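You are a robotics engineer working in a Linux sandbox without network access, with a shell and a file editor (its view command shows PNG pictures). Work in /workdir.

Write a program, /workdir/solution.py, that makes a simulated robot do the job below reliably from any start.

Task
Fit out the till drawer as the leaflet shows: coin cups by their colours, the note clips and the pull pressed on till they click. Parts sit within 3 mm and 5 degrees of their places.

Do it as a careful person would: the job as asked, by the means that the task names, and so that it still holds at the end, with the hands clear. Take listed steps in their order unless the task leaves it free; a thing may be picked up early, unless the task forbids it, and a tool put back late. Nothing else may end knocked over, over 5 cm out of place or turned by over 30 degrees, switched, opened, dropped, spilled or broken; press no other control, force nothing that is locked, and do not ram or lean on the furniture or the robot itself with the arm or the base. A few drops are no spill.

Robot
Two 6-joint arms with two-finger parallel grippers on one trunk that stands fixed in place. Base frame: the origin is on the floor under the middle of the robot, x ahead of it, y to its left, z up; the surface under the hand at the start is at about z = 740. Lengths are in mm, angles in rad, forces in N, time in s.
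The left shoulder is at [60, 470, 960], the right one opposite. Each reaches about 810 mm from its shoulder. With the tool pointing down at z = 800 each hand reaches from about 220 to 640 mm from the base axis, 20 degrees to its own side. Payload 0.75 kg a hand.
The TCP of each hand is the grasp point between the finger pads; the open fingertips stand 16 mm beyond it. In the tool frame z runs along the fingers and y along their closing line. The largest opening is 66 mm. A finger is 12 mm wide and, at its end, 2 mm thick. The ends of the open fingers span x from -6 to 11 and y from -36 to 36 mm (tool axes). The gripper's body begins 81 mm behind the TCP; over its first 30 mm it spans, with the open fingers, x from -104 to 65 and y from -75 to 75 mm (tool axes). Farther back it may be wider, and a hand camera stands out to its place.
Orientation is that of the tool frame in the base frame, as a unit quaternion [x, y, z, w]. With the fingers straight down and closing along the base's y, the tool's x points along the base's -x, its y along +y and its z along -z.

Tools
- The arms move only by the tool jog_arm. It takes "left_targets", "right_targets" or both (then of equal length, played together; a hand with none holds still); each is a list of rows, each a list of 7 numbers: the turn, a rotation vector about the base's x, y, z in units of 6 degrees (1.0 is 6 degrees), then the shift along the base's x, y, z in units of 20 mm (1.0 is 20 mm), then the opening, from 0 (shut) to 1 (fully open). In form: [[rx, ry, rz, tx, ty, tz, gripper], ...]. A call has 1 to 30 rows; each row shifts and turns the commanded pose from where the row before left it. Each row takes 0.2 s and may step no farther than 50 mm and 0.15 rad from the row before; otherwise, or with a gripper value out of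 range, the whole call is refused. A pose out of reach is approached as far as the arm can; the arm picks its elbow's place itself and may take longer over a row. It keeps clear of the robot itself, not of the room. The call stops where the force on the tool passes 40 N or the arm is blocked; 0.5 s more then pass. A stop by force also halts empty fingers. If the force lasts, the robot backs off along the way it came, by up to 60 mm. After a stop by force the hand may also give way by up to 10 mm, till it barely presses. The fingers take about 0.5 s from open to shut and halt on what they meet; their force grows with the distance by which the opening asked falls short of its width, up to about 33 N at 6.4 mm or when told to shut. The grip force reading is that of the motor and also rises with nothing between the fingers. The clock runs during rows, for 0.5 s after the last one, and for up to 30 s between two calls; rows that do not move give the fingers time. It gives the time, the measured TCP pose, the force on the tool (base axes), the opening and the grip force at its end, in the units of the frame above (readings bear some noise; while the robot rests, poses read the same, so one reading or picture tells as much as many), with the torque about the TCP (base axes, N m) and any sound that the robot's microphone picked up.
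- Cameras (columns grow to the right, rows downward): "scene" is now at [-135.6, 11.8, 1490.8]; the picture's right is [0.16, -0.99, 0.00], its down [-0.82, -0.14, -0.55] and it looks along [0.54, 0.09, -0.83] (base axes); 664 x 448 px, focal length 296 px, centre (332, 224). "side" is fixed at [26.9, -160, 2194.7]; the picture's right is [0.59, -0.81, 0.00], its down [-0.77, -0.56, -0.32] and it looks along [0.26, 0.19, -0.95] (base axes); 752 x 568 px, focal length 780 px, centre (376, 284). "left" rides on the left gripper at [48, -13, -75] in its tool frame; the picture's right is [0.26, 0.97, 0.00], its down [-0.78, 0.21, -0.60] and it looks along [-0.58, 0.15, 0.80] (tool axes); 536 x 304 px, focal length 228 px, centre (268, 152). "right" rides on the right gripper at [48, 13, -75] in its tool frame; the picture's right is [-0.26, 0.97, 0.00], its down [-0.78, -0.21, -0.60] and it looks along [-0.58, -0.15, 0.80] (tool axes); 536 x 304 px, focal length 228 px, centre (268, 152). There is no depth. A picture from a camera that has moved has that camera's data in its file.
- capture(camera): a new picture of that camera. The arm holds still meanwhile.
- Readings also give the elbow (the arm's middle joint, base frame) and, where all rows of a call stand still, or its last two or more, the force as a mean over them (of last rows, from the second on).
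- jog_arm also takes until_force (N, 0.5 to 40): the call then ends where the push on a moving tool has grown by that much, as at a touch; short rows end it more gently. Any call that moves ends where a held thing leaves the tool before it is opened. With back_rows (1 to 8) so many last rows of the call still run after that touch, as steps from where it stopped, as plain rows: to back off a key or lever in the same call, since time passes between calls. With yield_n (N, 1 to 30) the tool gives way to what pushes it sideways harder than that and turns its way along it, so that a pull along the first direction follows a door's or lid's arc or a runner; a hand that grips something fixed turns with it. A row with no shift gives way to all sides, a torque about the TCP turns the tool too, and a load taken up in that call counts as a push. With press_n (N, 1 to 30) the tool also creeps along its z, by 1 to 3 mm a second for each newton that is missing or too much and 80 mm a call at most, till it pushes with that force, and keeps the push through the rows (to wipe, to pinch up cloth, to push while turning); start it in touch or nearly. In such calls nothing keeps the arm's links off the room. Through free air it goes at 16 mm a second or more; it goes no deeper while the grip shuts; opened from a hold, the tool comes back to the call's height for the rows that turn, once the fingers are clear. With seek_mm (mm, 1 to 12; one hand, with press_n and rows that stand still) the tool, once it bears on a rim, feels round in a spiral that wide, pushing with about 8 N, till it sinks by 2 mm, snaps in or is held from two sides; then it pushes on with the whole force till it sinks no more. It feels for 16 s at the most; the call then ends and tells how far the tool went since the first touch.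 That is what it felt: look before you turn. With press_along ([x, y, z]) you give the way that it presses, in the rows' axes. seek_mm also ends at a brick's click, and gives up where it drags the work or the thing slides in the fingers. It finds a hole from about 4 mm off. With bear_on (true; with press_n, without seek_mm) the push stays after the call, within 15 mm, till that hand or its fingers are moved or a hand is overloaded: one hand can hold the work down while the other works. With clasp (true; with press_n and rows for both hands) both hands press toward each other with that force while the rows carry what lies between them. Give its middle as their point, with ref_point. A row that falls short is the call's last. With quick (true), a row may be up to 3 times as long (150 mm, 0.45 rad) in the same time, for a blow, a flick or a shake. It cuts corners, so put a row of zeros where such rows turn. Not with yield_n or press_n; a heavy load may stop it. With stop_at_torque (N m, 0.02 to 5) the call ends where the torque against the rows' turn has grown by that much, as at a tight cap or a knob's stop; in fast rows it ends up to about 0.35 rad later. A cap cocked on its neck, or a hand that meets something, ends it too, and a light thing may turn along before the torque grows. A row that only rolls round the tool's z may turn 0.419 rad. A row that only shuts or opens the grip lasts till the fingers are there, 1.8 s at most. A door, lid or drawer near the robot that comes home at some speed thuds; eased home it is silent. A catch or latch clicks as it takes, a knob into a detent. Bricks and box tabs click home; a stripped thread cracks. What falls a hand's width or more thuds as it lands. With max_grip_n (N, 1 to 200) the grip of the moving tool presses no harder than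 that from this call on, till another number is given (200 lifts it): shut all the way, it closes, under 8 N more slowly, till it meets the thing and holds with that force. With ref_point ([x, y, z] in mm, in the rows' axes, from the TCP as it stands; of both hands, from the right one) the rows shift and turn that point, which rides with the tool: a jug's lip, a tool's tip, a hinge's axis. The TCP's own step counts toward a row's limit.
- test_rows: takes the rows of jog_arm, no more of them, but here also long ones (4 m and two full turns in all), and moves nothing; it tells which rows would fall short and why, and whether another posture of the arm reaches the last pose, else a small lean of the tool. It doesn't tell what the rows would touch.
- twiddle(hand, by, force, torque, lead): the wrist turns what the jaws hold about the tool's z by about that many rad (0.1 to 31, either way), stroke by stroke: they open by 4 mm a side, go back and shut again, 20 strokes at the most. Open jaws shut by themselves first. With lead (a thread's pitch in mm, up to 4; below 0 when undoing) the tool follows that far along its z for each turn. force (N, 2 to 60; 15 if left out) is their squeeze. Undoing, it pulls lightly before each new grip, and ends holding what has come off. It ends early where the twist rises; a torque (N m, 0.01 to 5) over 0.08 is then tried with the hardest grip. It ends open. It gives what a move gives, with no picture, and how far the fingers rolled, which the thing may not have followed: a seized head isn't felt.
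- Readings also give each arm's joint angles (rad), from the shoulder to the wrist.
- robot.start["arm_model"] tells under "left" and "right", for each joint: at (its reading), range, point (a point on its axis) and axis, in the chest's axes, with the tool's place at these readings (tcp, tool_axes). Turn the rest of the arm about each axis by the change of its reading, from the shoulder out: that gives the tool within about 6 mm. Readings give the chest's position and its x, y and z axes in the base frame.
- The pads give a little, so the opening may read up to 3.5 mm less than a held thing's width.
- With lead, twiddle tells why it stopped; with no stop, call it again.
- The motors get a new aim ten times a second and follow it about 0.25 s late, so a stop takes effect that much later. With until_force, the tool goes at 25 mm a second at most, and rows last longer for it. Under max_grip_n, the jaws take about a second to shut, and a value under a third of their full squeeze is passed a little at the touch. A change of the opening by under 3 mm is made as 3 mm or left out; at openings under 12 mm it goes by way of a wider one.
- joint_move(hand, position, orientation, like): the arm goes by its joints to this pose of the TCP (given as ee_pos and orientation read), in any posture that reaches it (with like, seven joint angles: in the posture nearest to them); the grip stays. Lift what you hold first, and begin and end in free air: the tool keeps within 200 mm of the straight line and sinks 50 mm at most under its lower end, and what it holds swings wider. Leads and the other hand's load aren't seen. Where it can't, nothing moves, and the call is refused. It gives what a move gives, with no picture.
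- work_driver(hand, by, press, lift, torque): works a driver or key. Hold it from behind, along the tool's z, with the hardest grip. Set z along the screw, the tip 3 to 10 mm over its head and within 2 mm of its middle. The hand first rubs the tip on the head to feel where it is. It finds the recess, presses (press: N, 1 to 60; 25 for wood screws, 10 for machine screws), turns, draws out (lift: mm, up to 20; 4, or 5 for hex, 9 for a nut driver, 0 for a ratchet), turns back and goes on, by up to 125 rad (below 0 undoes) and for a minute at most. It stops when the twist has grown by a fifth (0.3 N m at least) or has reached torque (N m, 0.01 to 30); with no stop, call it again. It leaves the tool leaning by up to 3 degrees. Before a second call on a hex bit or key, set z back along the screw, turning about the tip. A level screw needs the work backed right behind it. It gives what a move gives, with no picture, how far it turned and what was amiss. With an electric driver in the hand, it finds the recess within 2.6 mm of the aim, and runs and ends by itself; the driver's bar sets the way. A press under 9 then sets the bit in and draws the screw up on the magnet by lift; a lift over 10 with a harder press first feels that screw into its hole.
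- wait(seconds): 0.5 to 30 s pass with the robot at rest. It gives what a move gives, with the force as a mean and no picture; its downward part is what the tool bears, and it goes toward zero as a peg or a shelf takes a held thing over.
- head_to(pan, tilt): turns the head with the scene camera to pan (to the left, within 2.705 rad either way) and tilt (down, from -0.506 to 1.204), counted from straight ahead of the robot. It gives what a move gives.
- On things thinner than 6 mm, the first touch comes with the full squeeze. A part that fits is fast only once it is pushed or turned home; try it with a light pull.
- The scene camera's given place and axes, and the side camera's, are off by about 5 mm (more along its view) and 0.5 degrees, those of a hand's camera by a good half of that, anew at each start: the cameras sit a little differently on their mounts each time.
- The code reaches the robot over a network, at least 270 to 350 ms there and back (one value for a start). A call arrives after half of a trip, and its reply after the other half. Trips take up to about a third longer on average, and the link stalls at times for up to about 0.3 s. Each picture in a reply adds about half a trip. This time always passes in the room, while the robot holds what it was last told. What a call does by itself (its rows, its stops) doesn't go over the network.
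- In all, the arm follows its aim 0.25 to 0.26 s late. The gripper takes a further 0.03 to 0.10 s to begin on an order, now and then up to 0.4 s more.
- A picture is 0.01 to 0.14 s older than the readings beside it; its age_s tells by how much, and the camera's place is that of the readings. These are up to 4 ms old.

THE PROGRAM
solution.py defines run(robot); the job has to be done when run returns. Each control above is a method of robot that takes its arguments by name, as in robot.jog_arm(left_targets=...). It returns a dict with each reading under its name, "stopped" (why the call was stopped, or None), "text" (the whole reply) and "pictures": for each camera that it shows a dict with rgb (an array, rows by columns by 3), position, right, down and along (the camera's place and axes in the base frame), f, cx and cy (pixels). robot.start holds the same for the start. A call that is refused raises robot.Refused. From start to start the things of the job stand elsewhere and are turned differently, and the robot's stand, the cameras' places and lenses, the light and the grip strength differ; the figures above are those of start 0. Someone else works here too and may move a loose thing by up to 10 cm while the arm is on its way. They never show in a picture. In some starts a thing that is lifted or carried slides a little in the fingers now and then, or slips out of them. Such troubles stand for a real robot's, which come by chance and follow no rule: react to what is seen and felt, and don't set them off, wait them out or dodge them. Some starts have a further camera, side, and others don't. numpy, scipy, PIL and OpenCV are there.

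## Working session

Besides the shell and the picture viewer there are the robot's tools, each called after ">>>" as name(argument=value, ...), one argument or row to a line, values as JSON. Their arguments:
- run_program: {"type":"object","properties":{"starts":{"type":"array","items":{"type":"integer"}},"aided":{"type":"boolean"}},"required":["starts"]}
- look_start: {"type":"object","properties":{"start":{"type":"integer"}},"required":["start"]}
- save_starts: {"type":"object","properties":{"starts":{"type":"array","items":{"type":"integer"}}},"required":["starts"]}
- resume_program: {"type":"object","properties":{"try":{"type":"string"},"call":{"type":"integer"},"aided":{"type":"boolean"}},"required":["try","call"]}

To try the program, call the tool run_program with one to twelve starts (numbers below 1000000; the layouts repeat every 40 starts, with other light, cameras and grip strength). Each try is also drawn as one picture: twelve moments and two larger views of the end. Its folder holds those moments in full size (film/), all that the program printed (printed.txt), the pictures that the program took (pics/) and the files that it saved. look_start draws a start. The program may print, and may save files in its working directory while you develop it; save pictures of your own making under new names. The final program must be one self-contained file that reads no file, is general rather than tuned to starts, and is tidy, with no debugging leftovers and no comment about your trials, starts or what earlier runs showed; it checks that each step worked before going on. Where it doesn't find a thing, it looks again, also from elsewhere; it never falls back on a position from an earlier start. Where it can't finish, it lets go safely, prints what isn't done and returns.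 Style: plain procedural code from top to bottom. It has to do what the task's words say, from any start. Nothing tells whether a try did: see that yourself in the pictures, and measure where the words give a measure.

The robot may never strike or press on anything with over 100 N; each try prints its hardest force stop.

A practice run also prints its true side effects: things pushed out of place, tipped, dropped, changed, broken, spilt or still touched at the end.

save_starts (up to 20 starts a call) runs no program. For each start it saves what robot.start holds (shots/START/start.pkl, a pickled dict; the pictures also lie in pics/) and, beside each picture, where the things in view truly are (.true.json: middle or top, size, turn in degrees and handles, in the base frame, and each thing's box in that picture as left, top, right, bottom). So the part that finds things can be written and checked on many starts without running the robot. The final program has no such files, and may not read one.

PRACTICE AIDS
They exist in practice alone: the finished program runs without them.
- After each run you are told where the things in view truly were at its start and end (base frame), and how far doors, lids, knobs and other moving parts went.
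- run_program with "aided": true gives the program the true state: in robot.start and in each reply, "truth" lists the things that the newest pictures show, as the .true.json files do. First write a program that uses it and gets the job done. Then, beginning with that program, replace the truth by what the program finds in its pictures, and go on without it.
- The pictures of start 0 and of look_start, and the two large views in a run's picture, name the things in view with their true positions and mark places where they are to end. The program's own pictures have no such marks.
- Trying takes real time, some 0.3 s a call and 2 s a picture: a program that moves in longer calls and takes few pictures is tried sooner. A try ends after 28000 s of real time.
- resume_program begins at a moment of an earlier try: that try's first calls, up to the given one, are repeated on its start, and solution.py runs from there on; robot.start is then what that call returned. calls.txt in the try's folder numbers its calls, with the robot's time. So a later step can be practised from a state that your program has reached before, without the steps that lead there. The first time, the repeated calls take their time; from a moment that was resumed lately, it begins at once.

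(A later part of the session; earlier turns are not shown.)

```bash
mkdir -p /workdir/dev; cd /workdir/dev; cat > kin.py <<'E'
import numpy as np
from scipy.spatial.transform import Rotation as Rot
def rx(a): c,s=np.cos(a),np.sin(a); return np.array([[1,0,0],[0,c,-s],[0,s,c]])
def ry(a): c,s=np.cos(a),np.sin(a); return np.array([[c,0,s],[0,1,0],[-s,0,c]])
def rz(a): c,s=np.cos(a),np.sin(a); return np.array([[c,-s,0],[s,c,0],[0,0,1]])
def T(R=None,p=(0,0,0)):
    M=np.eye(4)
    if R is not None: M[:3,:3]=R
    M[:3,3]=p
    return M
SIDE={'left':1,'right':-1}
def fk(h,q):
    s=-SIDE[h]
    M=T(rz(s*q[0])@ry(q[1]),(60,470*SIDE[h],960))
    M=M@T(ry(q[2]),(59.55,0,300))@T(rz(s*q[3])@ry(q[4])@rz(s*q[5]),(0,0,300))
    return M@T(None,(0,0,199.7))
if __name__=='__main__':
    import pickle
    for st in range(6):
        d=pickle.load(open(f'../shots/{st}/start.pkl','rb'))
        for h in SIDE:
            m=d['arm_model'][h]; q=np.delete(m['at'],2)
            M=fk(h,q)
            print(h,np.round(M[:3,3]-np.array(m['tcp'])-[0,0,960],2), np.round(Rot.from_matrix(M[:3,:3]@np.array(m['tool_axes'])).as_rotvec(),4), np.round(M[:3,3]-d[h+'_ee_pos'],2))
            p=d['pictures'][h]; R=Rot.from_quat(d[h+'_orientation']).as_matrix()
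            print('   ',np.round(R.T@(np.array(p['position'])-d[h+'_ee_pos']),2),np.round(R.T@p['right'],4),np.round(R.T@p['along'],4),p['f'], p['position'])
E
python3 kin.py
```

```text
left [-0.01  0.02  0.04] [ 0.0001  0.0008 -0.0007] [-0.11 -0.08  0.04]
    [ 48.53 -13.55 -74.08] [2.557e-01 9.668e-01 1.000e-04] [-0.577   0.1525  0.8024] 227.8 [ 361.6  289.  1125.4]
right [-0.09 -0.01  0.05] [-0.0001  0.0008  0.0008] [-0.09  0.09  0.15]
    [ 47.79  12.98 -74.61] [-0.2569  0.9665 -0.0013] [-0.5772 -0.1524  0.8022] 227.8 [ 302.3  -13.8 1028.8]
left [-0.11 -0.02  0.01] [ 0.      0.0008 -0.0007] [-0.11  0.18  0.01]
    [ 48.42 -13.4  -74.15] [ 0.2557  0.9667 -0.001 ] [-0.5761  0.1532  0.8028] 227.8 [ 309.1  432.6 1092.3]
right [-0.11 -0.05  0.02] [0.0001 0.0008 0.0007] [-0.11  0.05 -0.08]
    [ 47.78  12.94 -74.23] [-2.542e-01  9.672e-01  6.000e-04] [-0.5768 -0.152   0.8027] 227.8 [ 237.9   38.4 1027.1]
left [-0.02  0.05  0.01] [-0.      0.0008 -0.0008] [-0.02  0.15  0.11]
    [ 48.39 -13.25 -74.18] [2.573e-01 9.664e-01 8.000e-04] [-0.578   0.1532  0.8015] 227.8 [ 274.8  132.5 1075.3]
right [-0.05  0.04  0.05] [0.0002 0.0007 0.0008] [-0.05  0.14 -0.05]
    [ 47.76  13.29 -74.17] [-2.557e-01  9.667e-01 -4.000e-04] [-0.5789 -0.1528  0.8009] 227.8 [ 336.7 -149.2 1056.8]
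left [-0.09 -0.03  0.08] [-0.0001  0.0009 -0.0008] [ 0.01 -0.13  0.08]
    [ 48.37 -13.3  -74.25] [ 0.2556  0.9668 -0.0018] [-0.5755  0.1536  0.8033] 227.8 [ 385.5  402.6 1081.8]
right [-0.04 -0.06  0.06] [-0.      0.0009  0.0007] [-0.04 -0.06  0.16]
    [ 47.39  13.18 -74.51] [-2.568e-01  9.664e-01 -3.000e-04] [-0.5768 -0.153   0.8025] 227.8 [ 237.8  -27.4 1119.9]
left [-0.13  0.03  0.08] [-0.      0.0009 -0.0008] [-0.13  0.03  0.28]
    [ 48.37 -13.5  -74.46] [ 2.580e-01  9.661e-01 -4.000e-04] [-0.578   0.1547  0.8013] 227.8 [ 390.8  303.  1099.8]
right [ 0.   -0.08  0.1 ] [-0.      0.0008  0.0007] [-0.1  -0.08 -0.1 ]
    [ 47.73  13.14 -74.34] [-0.2533  0.9674 -0.0021] [-0.5779 -0.1496  0.8022] 227.8 [ 303.   -12.7 1027.4]
left [-0.06  0.02 -0.02] [-0.      0.0009 -0.0008] [0.04 0.02 0.08]
    [ 48.29 -13.46 -74.09] [ 2.553e-01  9.669e-01 -2.000e-04] [-0.5771  0.1524  0.8024] 227.8 [ 358.2  240.1 1052.4]
right [-0.01  0.02  0.1 ] [0.0001 0.0007 0.0007] [-0.21 -0.18  0.1 ]
    [ 46.74  12.72 -72.92] [-2.561e-01  9.667e-01  8.000e-04] [-0.5763 -0.1533  0.8027] 227.8 [ 292.8  -84.4 1085.6]
```

```bash
cd /workdir/dev; cat >> kin.py <<'E'
def ik(h,M):
    s=-SIDE[h]
    w=M[:3,3]-199.7*M[:3,2]-np.array([60,470*SIDE[h],960])
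    hd=np.arctan2(w[1],w[0]); r=np.hypot(w[0],w[1]); d=np.linalg.norm(w)
    L1=np.hypot(59.55,300); L2=300; off=np.arctan2(59.55,300)
    c=np.clip((d*d-L1*L1-L2*L2)/(2*L1*L2),-1,1); e=np.arccos(c)
    q2=np.arctan2(r,w[2])-np.arctan2(L2*np.sin(e),L1+L2*c)-off
    q3=e+off
    W=(rz(hd)@ry(q2+q3)).T@M[:3,:3]
    q5=np.arccos(np.clip(W[2,2],-1,1)); q4=np.arctan2(W[1,2],W[0,2]); q6=np.arctan2(W[2,1],-W[2,0])
    return np.array([s*hd,q2,q3,s*q4,q5,s*q6]),d
def ori(yaw=0,lean=0,az=0):
    """degrees; fingers lean toward azimuth az"""
    a=np.radians(az)
    return rz(a)@ry(-np.radians(lean))@rz(-a)@rz(np.radians(yaw))@np.diag([-1.,1,-1])
E
python3 - <<'E'
import re
s=open('/workdir/dev/kin.py').read()
i=s.index("if __name__"); j=s.index("def ik")
open('/workdir/dev/kin.py','w').write(s[:i]+s[j:])
E
cat > ex.py <<'E'
import numpy as np, pickle, time, os, sys
from kin import *
np.set_printoptions(precision=2,suppress=True,linewidth=150)
class Ex:
    def __init__(s,robot):
        s.robot=robot; s.r=robot.start; s.cmd={h:s.pose(h) for h in SIDE}; s.g={h:1.0 for h in SIDE}; s.log=[]
    def pose(s,h):
        return T(Rot.from_quat(s.r[h+'_orientation']).as_matrix(),s.r[h+'_ee_pos'])
    def go(s,h,p,R,g=None,step=30,rel='meas',still=0,quiet=False,**kw):
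        if g is not None: s.g[h]=g
        M0=s.pose(h) if rel=='meas' else s.cmd[h]
        M=T(R,p); q,dist=ik(h,M)
        if dist>603: print('far',dist)
        d=M[:3,3]-M0[:3,3]; w=Rot.from_matrix(R@M0[:3,:3].T).as_rotvec()
        n=int(min(30,max(1,np.ceil(np.linalg.norm(d)/step),np.ceil(np.linalg.norm(w)/0.12))))
        rows=[list(np.degrees(w)/6/n)+list(d/20/n)+[s.g[h]]]*n+[[0]*6+[s.g[h]]]*still
        t=time.time()
        r=s.robot.jog_arm(**{h+'_targets':rows},**kw); s.r=r; s.cmd[h]=M
        M1=s.pose(h)
        if not quiet: print('go',h[0],np.array(p),'err',M1[:3,3]-p,np.degrees(Rot.from_matrix(M1[:3,:3]@R.T).as_rotvec()),'F',r[h+'_wrist_force'],r[h+'_width'],r['stopped'],round(time.time()-t,1),r['time_s'],[k+str(r[k]) for k in r if 'reach' in k or 'sound' in k or 'hear' in k])
        return r
    def snap(s,cam,tag=''):
        r=s.robot.capture(camera=cam)
        p=dict(r['pictures'][cam]); p['cam']=cam; p['tag']=tag; p['truth']=r.get('truth'); p['state']={k:v for k,v in s.r.items() if k not in('pictures','text','truth')}
        s.log.append(p); return p
    def save(s): pickle.dump(s.log,open('log.pkl','wb'))
E
cat > ../solution.py <<'E'
import sys; sys.path.insert(0,'/workdir/dev')
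from ex import *
def run(robot):
    e=Ex(robot)
    def v(h,p,R,tag,g=None):
        e.go(h,p,R,g); e.snap(h,tag)
    h='right'
    e.go(h,[380,-200,950],ori())
    for i in range(2): e.go(h,[380,-200,950],ori())
    for i in range(2): e.go(h,[380,-200,950],ori(),rel='cmd')
    for p in [[560,-250,960],[560,-150,960],[540,-60,960],[540,-60,880],[560,-150,880],[580,-250,880],[590,-230,820]]:
        v(h,p,ori(0,35,0),'leaf')
    e.go(h,[400,-113,900],ori())
    v(h,[380,-113,900],ori(-11),'box')
    v(h,[440,-120,830],ori(-11),'back')
    v(h,[430,-200,820],ori(-11),'back')
    v(h,[330,-30,820],ori(79),'left wall')
    v(h,[380,-60,850],ori(79),'left wall')
    v(h,[350,-190,820],ori(-101),'right wall')
    v(h,[350,-250,840],ori(-101),'front')
    v(h,[350,-350,830],ori(-96),'rack')
    v(h,[350,-420,850],ori(0),'rack')
    v(h,[350,-540,830],ori(84),'rack')
    v(h,[350,-560,800],ori(84,30,84),'rack')
    v(h,[350,-430,830],ori(84),'rack')
    v(h,[350,-370,840],ori(84),'rack')
    e.go(h,[233,-74,860],ori(9))
    v(h,[233,-74,790],ori(9),'pull')
    v(h,[233,-84,780],ori(99),'pull')
    e.go(h,[300,-450,980],ori(0))
    h='left'
    v(h,[430,230,880],ori(0),'clips')
    v(h,[480,200,810],ori(0),'clips')
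    v(h,[500,230,810],ori(-90),'clips')
    v(h,[500,260,810],ori(-90,30,-90),'clips')
    v(h,[570,130,800],ori(-45,20,-45),'clips')
    v(h,[610,380,800],ori(0),'clips')
    v(h,[610,380,780],ori(-90),'clips')
    v(h,[610,380,770],ori(-180),'clips')
    e.go(h,[400,300,880],ori(0))
    v(h,[375,250,810],ori(0),'cups')
    v(h,[375,250,810],ori(0),'cups',0)
    e.go(h,[300,500,980],ori(0))
    e.snap('scene'); e.snap('side')
    e.save()
E
cat > mont.py <<'E'
import pickle,sys,cv2,numpy as np
def mont(ims,cols,scale=1,out='/workdir/v/m.png'):
    h=max(i.shape[0] for i in ims); w=max(i.shape[1] for i in ims)
    rows=(len(ims)+cols-1)//cols
    W=np.zeros((rows*h,cols*w,3),'u1')
    for k,i in enumerate(ims): W[(k//cols)*h:(k//cols)*h+i.shape[0],(k%cols)*w:(k%cols)*w+i.shape[1]]=i
    if scale!=1: W=cv2.resize(W,None,fx=scale,fy=scale,interpolation=cv2.INTER_CUBIC)
    cv2.imwrite(out,W[...,::-1])
if __name__=='__main__':
    L=pickle.load(open(sys.argv[1],'rb')); cols=int(sys.argv[2]); sc=float(sys.argv[3]); flip=int(sys.argv[4]); ims=[]
    for k in map(int,sys.argv[5:]):
        i=L[k]['rgb']
        if flip: i=i[::-1,::-1]
        i=np.ascontiguousarray(i); cv2.putText(i,str(k),(3,14),0,.5,(255,0,255),1); ims.append(i)
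    mont(ims,cols,sc)
E
```

```text
(no output)
```

>>> run_program(
  starts=[21],
  aided=true,
)

```text
start 21: the program ran to its end; ended at 109 s after 76 calls; force stops 0; side effects: none; picture: runs/005_start21/film.png
truly, at the start (base frame, mm): till drawer box middle [401.0, -113.0, 767.0], turned -101.0 degrees; long divider middle [353.0, -359.0, 757.0], turned -6.0 degrees; long divider middle [349.0, -397.0, 757.0], turned -6.0 degrees; short divider middle [345.0, -435.0, 757.0], turned -6.0 degrees; short divider middle [341.0, -473.0, 757.0], turned -6.0 degrees; short divider middle [337.0, -511.0, 757.0], turned -6.0 degrees; oak front middle [357.0, -317.0, 767.0], turned 174.0 degrees; coin cup middle [371.0, 251.0, 760.0], turned -77.0 degrees; coin cup middle [365.0, 319.0, 760.0], turned -102.0 degrees; coin cup middle [485.0, 107.0, 760.0], turned -16.0 degrees; coin cup middle [288.0, 195.0, 760.0], turned -127.0 degrees; coin cup middle [450.0, 385.0, 760.0], turned -89.0 degrees; coin cup middle [286.0, 307.0, 760.0], turned -70.0 degrees; coin cup middle [252.0, 119.0, 760.0], turned -68.0 degrees; coin cup middle [381.0, 139.0, 760.0], turned -82.0 degrees; brass pull middle [233.0, -74.0, 748.0], turned -81.0 degrees
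truly, at the end (base frame, mm): till drawer box middle [401.0, -113.0, 767.0], turned -101.0 degrees; long divider middle [353.0, -359.0, 757.0], turned -6.0 degrees; long divider middle [349.0, -397.0, 757.0], turned -6.0 degrees; short divider middle [345.0, -435.0, 757.0], turned -6.0 degrees; short divider middle [341.0, -473.0, 757.0], turned -6.0 degrees; short divider middle [337.0, -511.0, 757.0], turned -6.0 degrees; oak front middle [357.0, -317.0, 767.0], turned 174.0 degrees; coin cup middle [371.0, 251.0, 760.0], turned -77.0 degrees; coin cup middle [365.0, 319.0, 760.0], turned -102.0 degrees; coin cup middle [485.0, 107.0, 760.0], turned -16.0 degrees; coin cup middle [288.0, 195.0, 760.0], turned -127.0 degrees; coin cup middle [450.0, 385.0, 760.0], turned -89.0 degrees; coin cup middle [286.0, 307.0, 760.0], turned -70.0 degrees; coin cup middle [252.0, 119.0, 760.0], turned -68.0 degrees; coin cup middle [381.0, 139.0, 760.0], turned -82.0 degrees; brass pull middle [233.0, -74.0, 748.0], turned -81.0 degrees
(1 is at the shoulder); short by 25.0 mm and 0.105 rad)']
go r [ 350 -420  850] err [  6.2 255.3 -22.7] [  -3.71   -2.37 -138.58] F [3.9, 4.5, -2.4] 66.1 None 1.4 44.8 ['right hand out of reach, approached as far as the arm canrow 1 (row 1: joint 6 at its end (1 is at the shoulder); short by 12.0 mm and 0.105 rad)']
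go r [ 350 -540  830] err [-5.6  7.1  6.3] [-1.45  1.78  1.3 ] F [-1.9, 0.7, -0.2] 66.1 None 4.7 50.3 []
go r [ 350 -560  800] err [ 1.6 -0.1  2.9] [-0.13 -0.22 -1.28] F [-2.9, 2.6, 1.5] 66.1 None 1.8 52.6 []
go r [ 350 -430  830] err [-2.2 -5.9 -5.9] [ 0.14  1.05 -0.16] F [-0.5, -1.9, -3.1] 66.1 None 2.6 55.1 []
go r [ 350 -370  840] err [-0.9 -0.9 -0.2] [-0.56  0.11  0.57] F [-1.5, -0.2, -2.5] 66.1 None 1.7 57.1 []
go r [233 -74 860] err [ 5.6 -4.2  0.9] [-2.72 -0.44  0.06] F [-1.9, -5.7, -0.2] 66.1 None 3.0 60.7 []
go r [233 -74 790] err [3.6 4.7 5.8] [ 0.47 -0.08 -0.85] F [1.6, 0.2, 1.0] 66.1 None 1.7 62.2 []
go r [233 -84 780] err [ 0.1 10.4  9.4] [  0.12   0.69 -58.5 ] F [0.7, 1.6, 1.7] 66.1 None 2.5 64.7 ["right hand out of reach, approached as far as the arm canrow 6 (row 6: the arm would meet the robot's body; short by 2.0 mm and 0.105 rad)"]
go r [ 300 -450  980] err [-3.7  3.9 -5.5] [0.23 1.26 0.46] F [-0.1, -0.2, -4.2] 66.1 None 4.1 69.1 []
go l [430 230 880] err [-1.3 -2.2  5.9] [-0.34 -0.46  0.  ] F [0.1, -0.2, 2.3] 66.1 None 1.8 70.7 []
go l [480 200 810] err [-6.2  2.5 -5.8] [ 0.23  0.46 -0.23] F [-5.2, 3.1, 1.0] 66.1 None 1.7 72.9 []
go l [500 230 810] err [ 2.9 -1.  -0.3] [-0.49  1.78  0.32] F [-5.5, 2.9, 0.5] 66.1 None 3.8 77.1 []
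go l [500 260 810] err [ 0.4  2.4 -9.1] [0.43 0.99 0.24] F [6.1, -1.5, -2.2] 66.1 None 2.4 79.5 []
go l [570 130 800] err [-1.   1.   5.8] [ 1.31 -0.77 -0.37] F [-7.1, 4.7, 1.5] 66.1 None 2.6 82.2 []
go l [610 380 800] err [ 1.3 -1.5  1.5] [ 0.57  0.   -0.23] F [-8.6, 1.3, 1.3] 66.1 None 2.9 85.4 []
go l [610 380 780] err [-0.7 -3.   1.7] [-1.22  1.54  0.65] F [-8.4, 1.1, 1.1] 66.1 None 4.5 89.6 []
go l [610 380 770] err [ 1.2 -0.3  0.6] [-1.26  1.49 -0.  ] F [-5.7, 0.3, 1.5] 66.1 None 4.1 93.8 []
go l [400 300 880] err [ 6.3  3.2 -0.3] [ 0.92  2.64 -0.34] F [5.5, -2.0, -1.6] 66.1 None 6.3 100.7 []
go l [375 250 810] err [ 0.3 -1.5  9.4] [-0.46 -0.69  0.11] F [0.6, -0.8, 2.6] 66.1 None 2.1 102.3 []
go l [375 250 810] err [-1.1  0.4 -0.3] [ 0.   -0.34  0.34] F [-0.5, 0.0, 2.5] 0.0 None 1.4 103.9 []
go l [300 500 980] err [-1.9 -3.5 -6.7] [-0.23  1.15 -0.11] F [-0.4, -0.4, -1.9] 0.0 None 3.9 107.4 []
```

```bash
cd /workdir; head -21 runs/005_start21/printed.txt | cut -c1-230; python3 dev/mont.py runs/005_start21/log.pkl 2 1.5 1 0 1 2 3 4 6
```

```text
go r [ 380 -200  950] err [ 0.   2.8 -3.1] [-0.23  0.34 -0.11] F [5.6, 4.2, 0.4] 66.1 None 1.2 1.1 []
go r [ 380 -200  950] err [-0.5  0.3  0.3] [0.   0.   0.11] F [4.4, 5.1, -0.2] 66.1 None 1.0 2.2 []
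go r [ 380 -200  950] err [-0.5  0.2  0.2] [ 0.23 -0.11  0.11] F [4.2, 5.2, 0.1] 66.1 None 1.2 3.2 []
go r [ 380 -200  950] err [-0.5  0.2  0.2] [ 0.23 -0.11  0.11] F [5.6, 4.3, 0.3] 66.1 None 0.8 4.3 []
go r [ 380 -200  950] err [-0.5  0.2  0.2] [ 0.23 -0.11  0.11] F [4.7, 4.9, 0.3] 66.1 None 0.9 5.3 []
go r [ 560 -250  960] err [-3.7 -2.3  0.8] [0.23 0.56 0.79] F [-5.0, -3.3, -0.2] 66.1 None 2.5 7.5 []
go r [ 560 -150  960] err [ 2.6 -3.  -1.5] [ 0.07 -0.17 -0.22] F [-5.6, -4.6, -0.6] 66.1 None 1.8 9.7 []
go r [540 -60 960] err [ 1.5  1.6 -0.3] [-0.37 -0.28 -0.36] F [-7.4, -8.0, -1.9] 66.1 None 1.7 12.0 []
go r [540 -60 880] err [0.1 1.6 5.9] [ 0.04 -0.64  0.25] F [-0.4, 0.9, 1.7] 66.1 None 1.5 13.9 []
go r [ 560 -150  880] err [ -1.9  -1.2 -16. ] [-0.7   1.03 -0.46] F [6.2, 4.7, -1.9] 66.1 None 1.6 16.1 []
go r [ 580 -250  880] err [1.1 1.4 2.6] [0.55 0.45 0.17] F [6.6, 3.7, -1.9] 66.1 None 1.9 18.2 []
go r [ 590 -230  820] err [-2.8 -6.2  9.4] [ 0.14 -0.53 -0.07] F [-4.3, -3.3, 1.6] 66.1 None 1.3 20.2 []
go r [ 400 -113  900] err [ 3.6  0.6 -5.9] [-0.69 -0.57 -0.11] F [-1.6, -1.7, -1.3] 66.1 None 2.5 23.2 []
go r [ 380 -113  900] err [2.8 2.  0.6] [-0.47 -0.07 -0.02] F [5.3, 5.6, -0.4] 66.1 None 1.3 24.4 []
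go r [ 440 -120  830] err [-6.2 -0.6  6.3] [ 0.56 -0.17 -0.14] F [-5.6, -5.2, 0.4] 66.1 None 1.8 26.5 []
go r [ 430 -200  820] err [ 0.7  2.8 -6.2] [ 0.27  0.43 -0.25] F [5.6, 4.1, -2.2] 66.1 None 1.6 28.5 []
go r [330 -30 820] err [ 1.4 -5.6  5.7] [ 0.33  1.76 -0.28] F [-3.1, -5.4, 1.6] 66.1 None 3.5 32.7 []
go r [380 -60 850] err [-2.   1.  -4.7] [-0.42  0.69  0.29] F [-3.5, -4.7, -0.1] 66.1 None 1.1 34.4 []
go r [ 350 -190  820] err [ 6.7 31.7  6.4] [ -2.77   2.26 -38.6 ] F [4.2, 4.6, -2.9] 66.1 None 5.4 40.2 ['right hand out of reach, approached as far as the arm canrow 22 (row 22: joint 6 at its end (1 is at the shoulder); short by
go r [ 350 -250  840] err [  6.6  89.5 -13.2] [ -3.15   1.8  -38.09] F [4.6, 3.9, -1.1] 66.1 None 1.3 41.7 ['right hand out of reach, approached as far as the arm canrow 1 (row 1: joint 6 at its end (1 is at the shoulder); short b
go r [ 350 -350  830] err [  6.1 186.   -3.4] [ -3.58   1.35 -42.62] F [5.0, 4.4, -1.6] 66.1 None 1.3 43.2 ['right hand out of reach, approached as far as the arm canrow 1 (row 1: joint 6 at its end (1 is at the shoulder); short b
```

View /workdir/v/m.png

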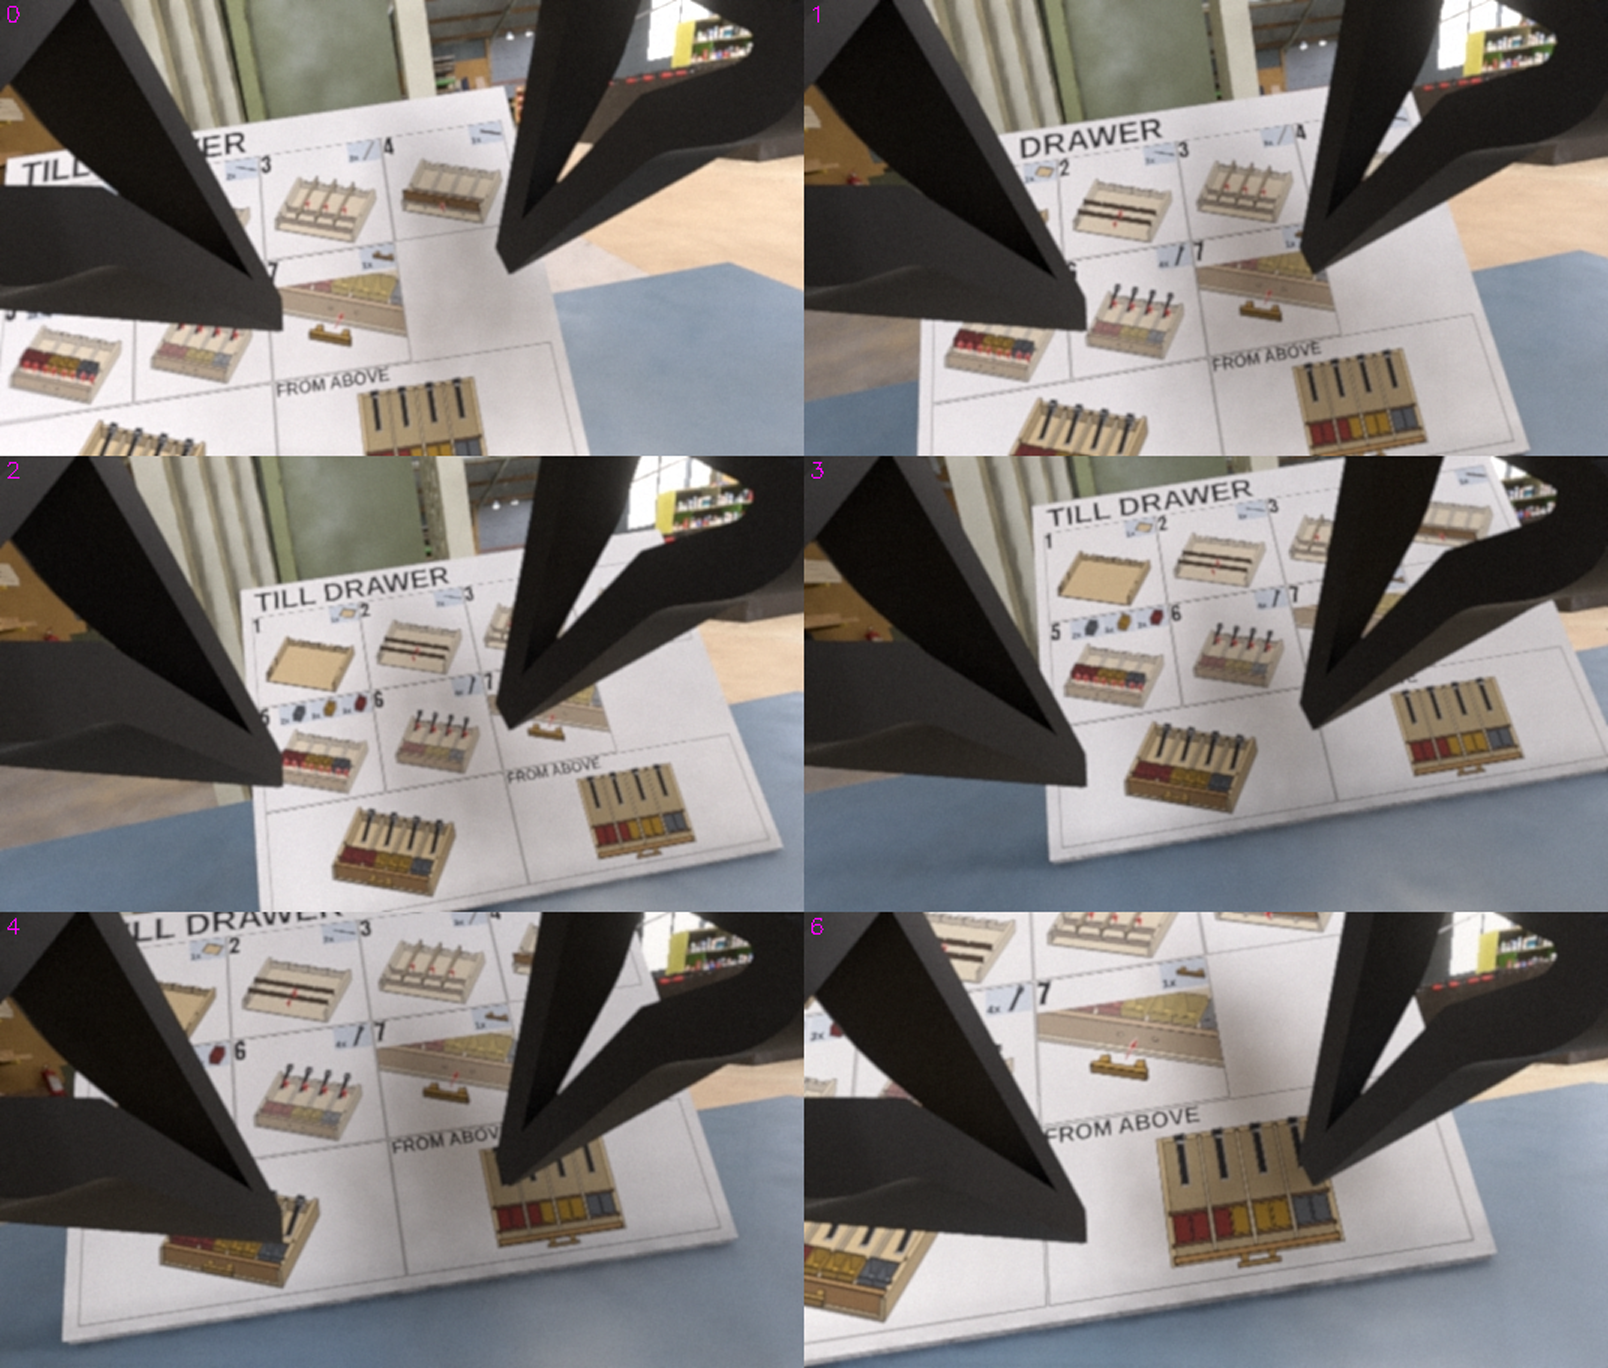

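```bash
cd /workdir; python3 dev/mont.py runs/005_start21/log.pkl 2 1.8 1 8 9 10 11 16 17; cp v/m.png v/m1.png;  python3 dev/mont.py runs/005_start21/log.pkl 2 1.8 1 18 19 20 21 22 23
```

```text
(no output)
```

View /workdir/v/m1.png

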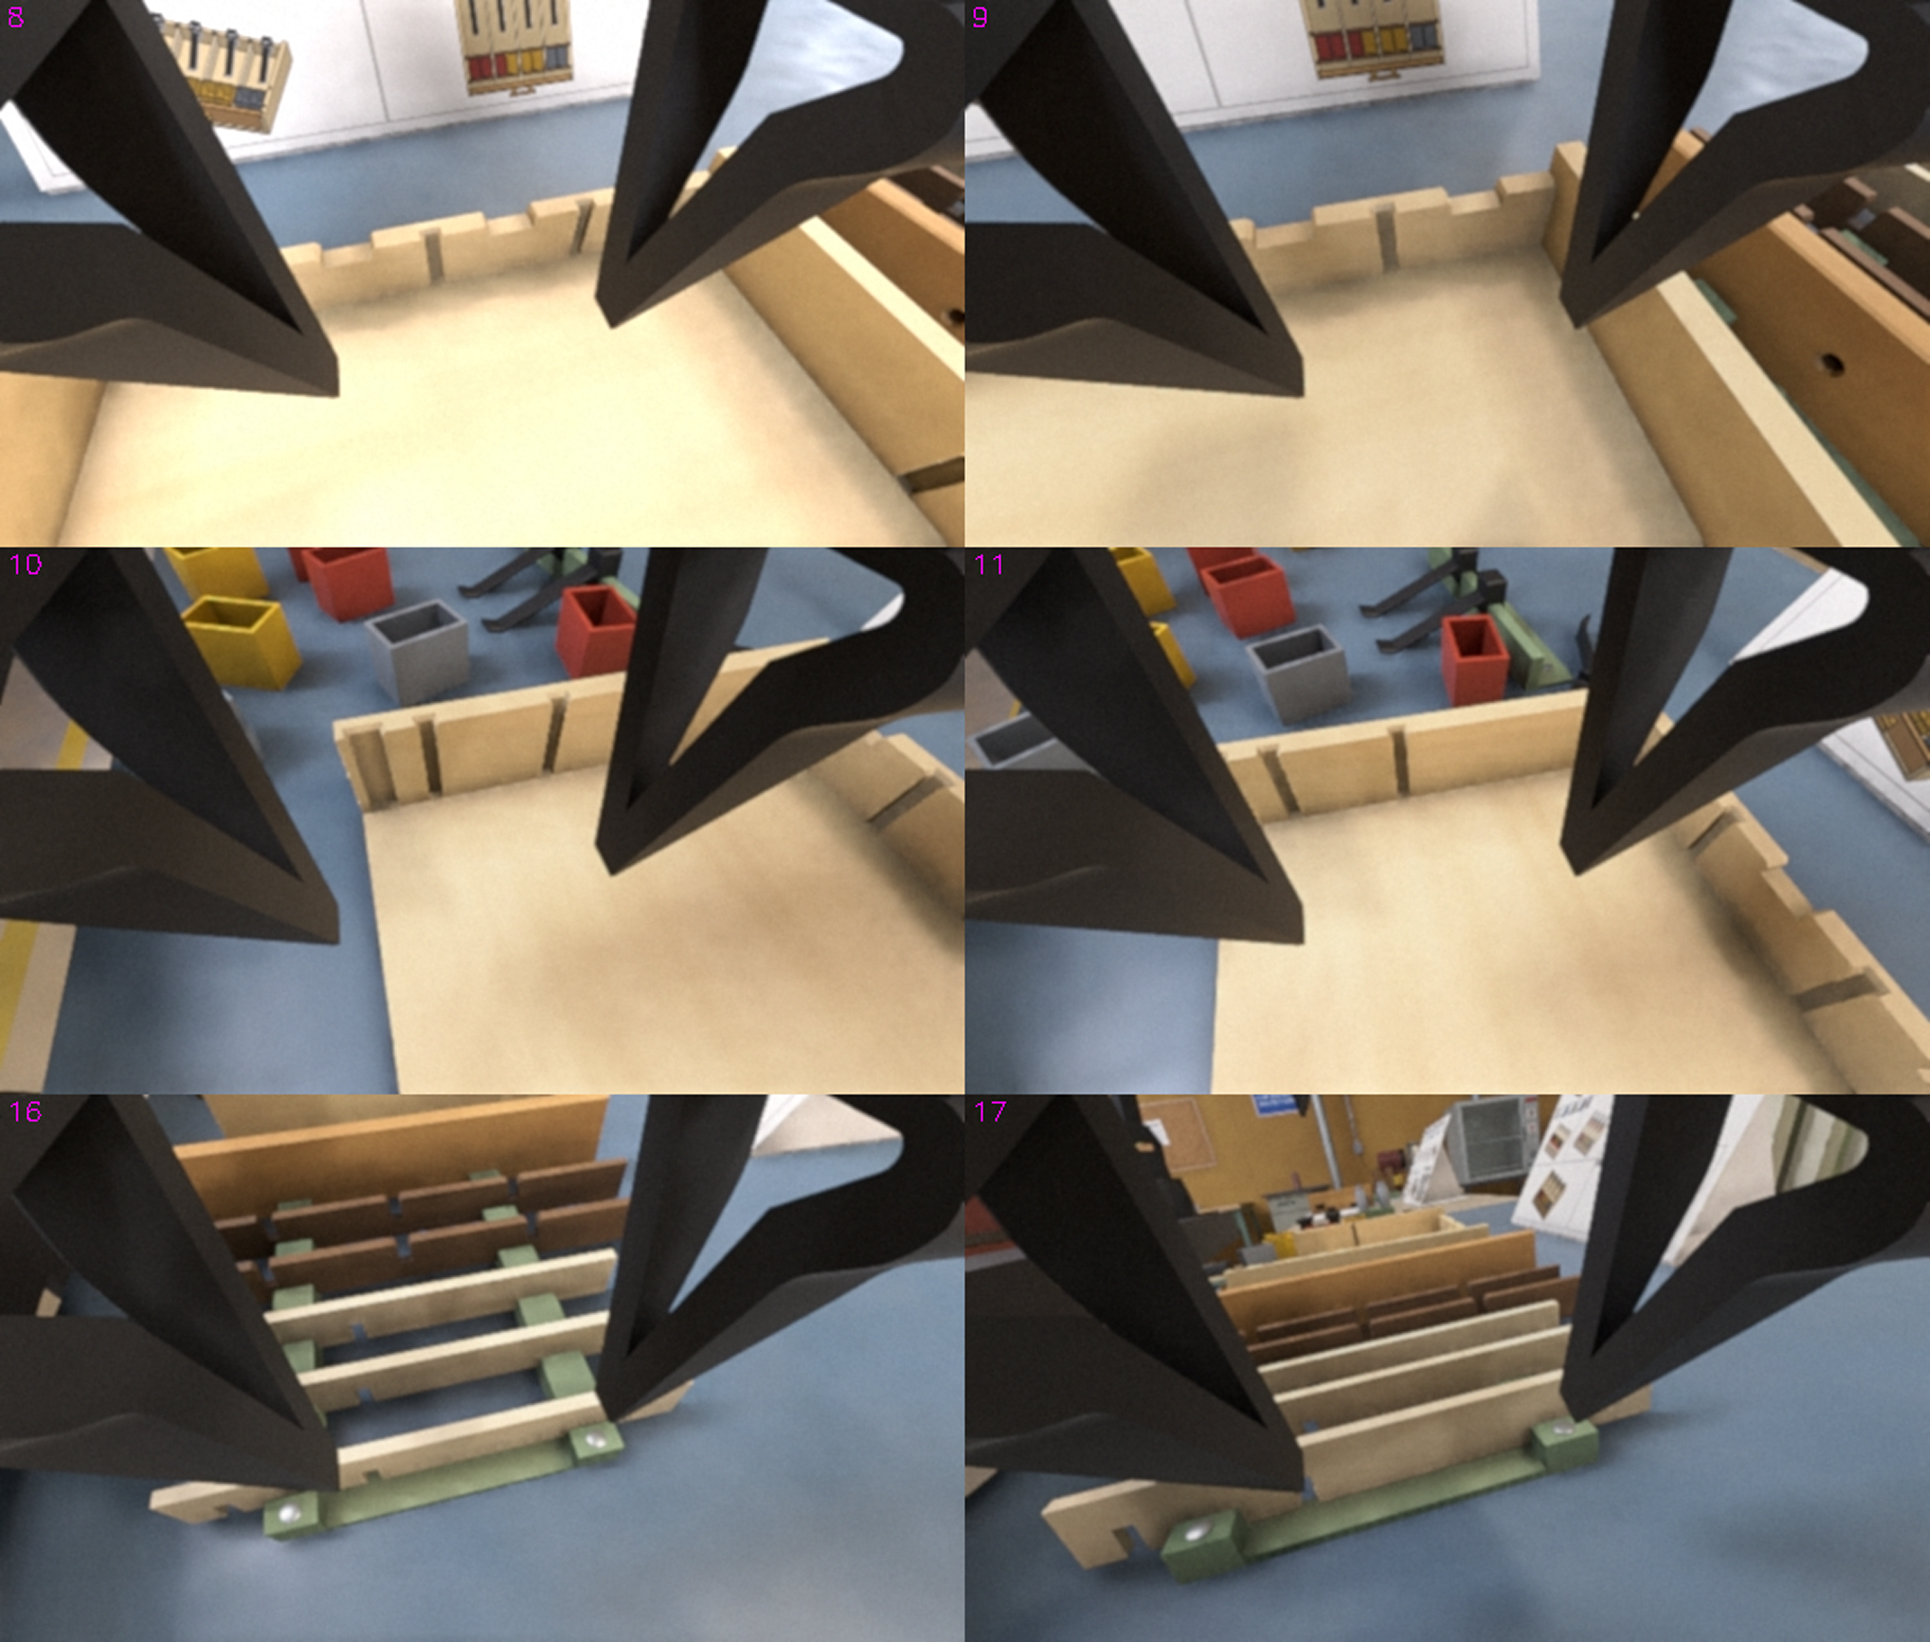

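View /workdir/v/m.png

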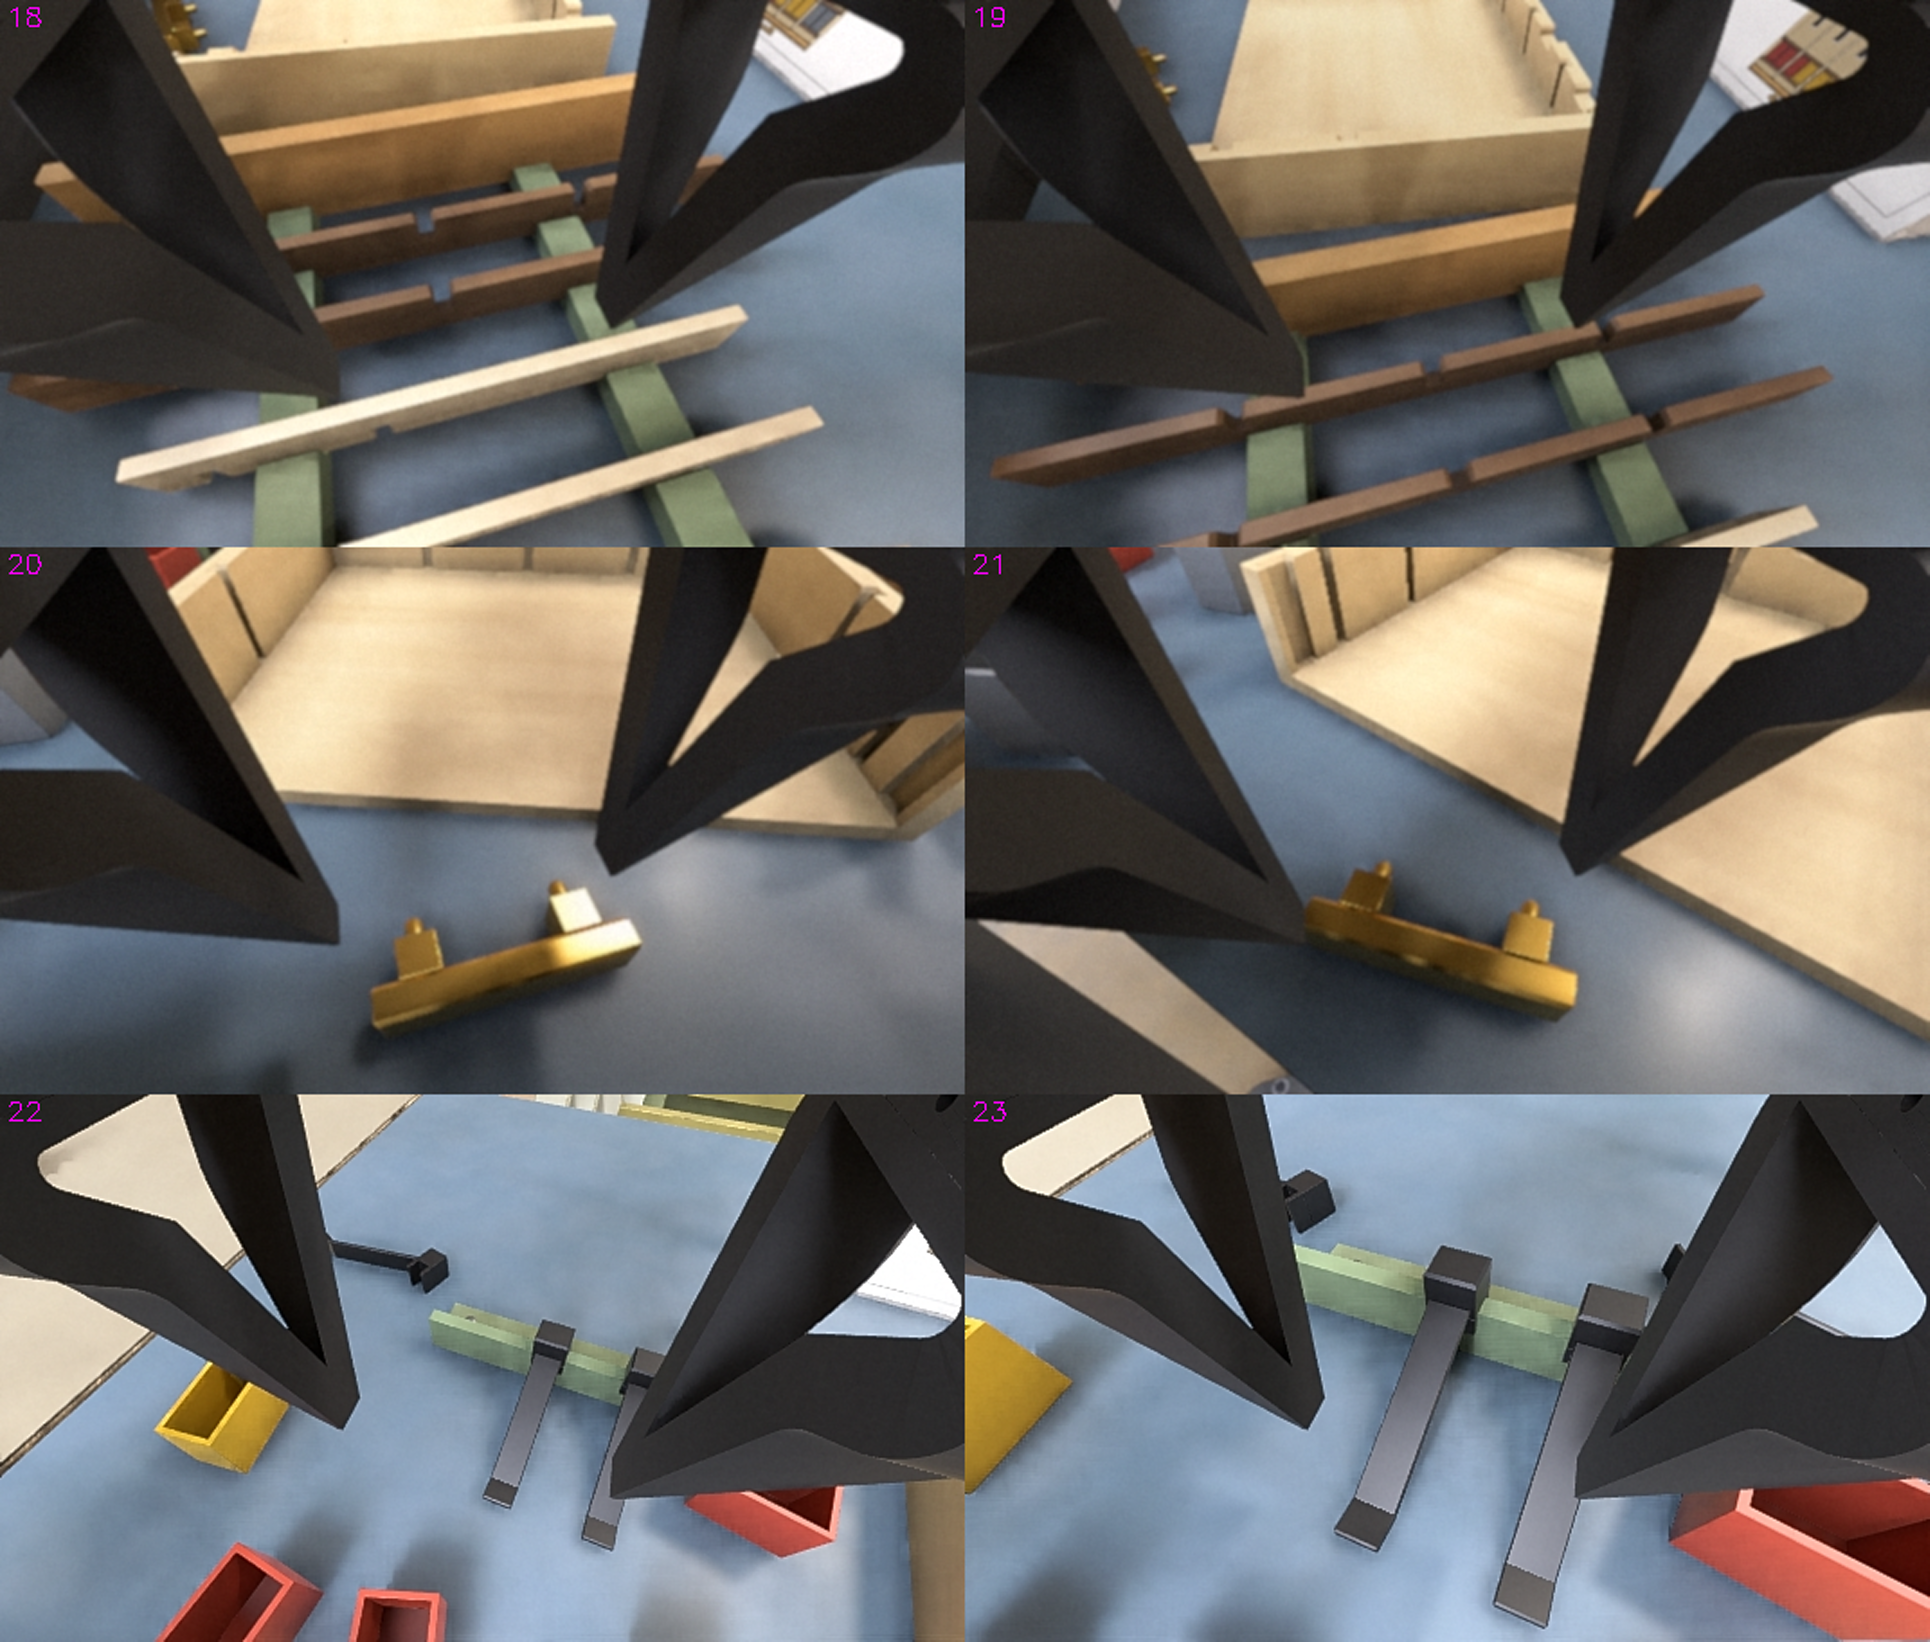

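```bash
cd /workdir; python3 dev/mont.py runs/005_start21/log.pkl 2 1.8 1 24 25 26 27 28 29 30 31
```

```text
(no output)
```

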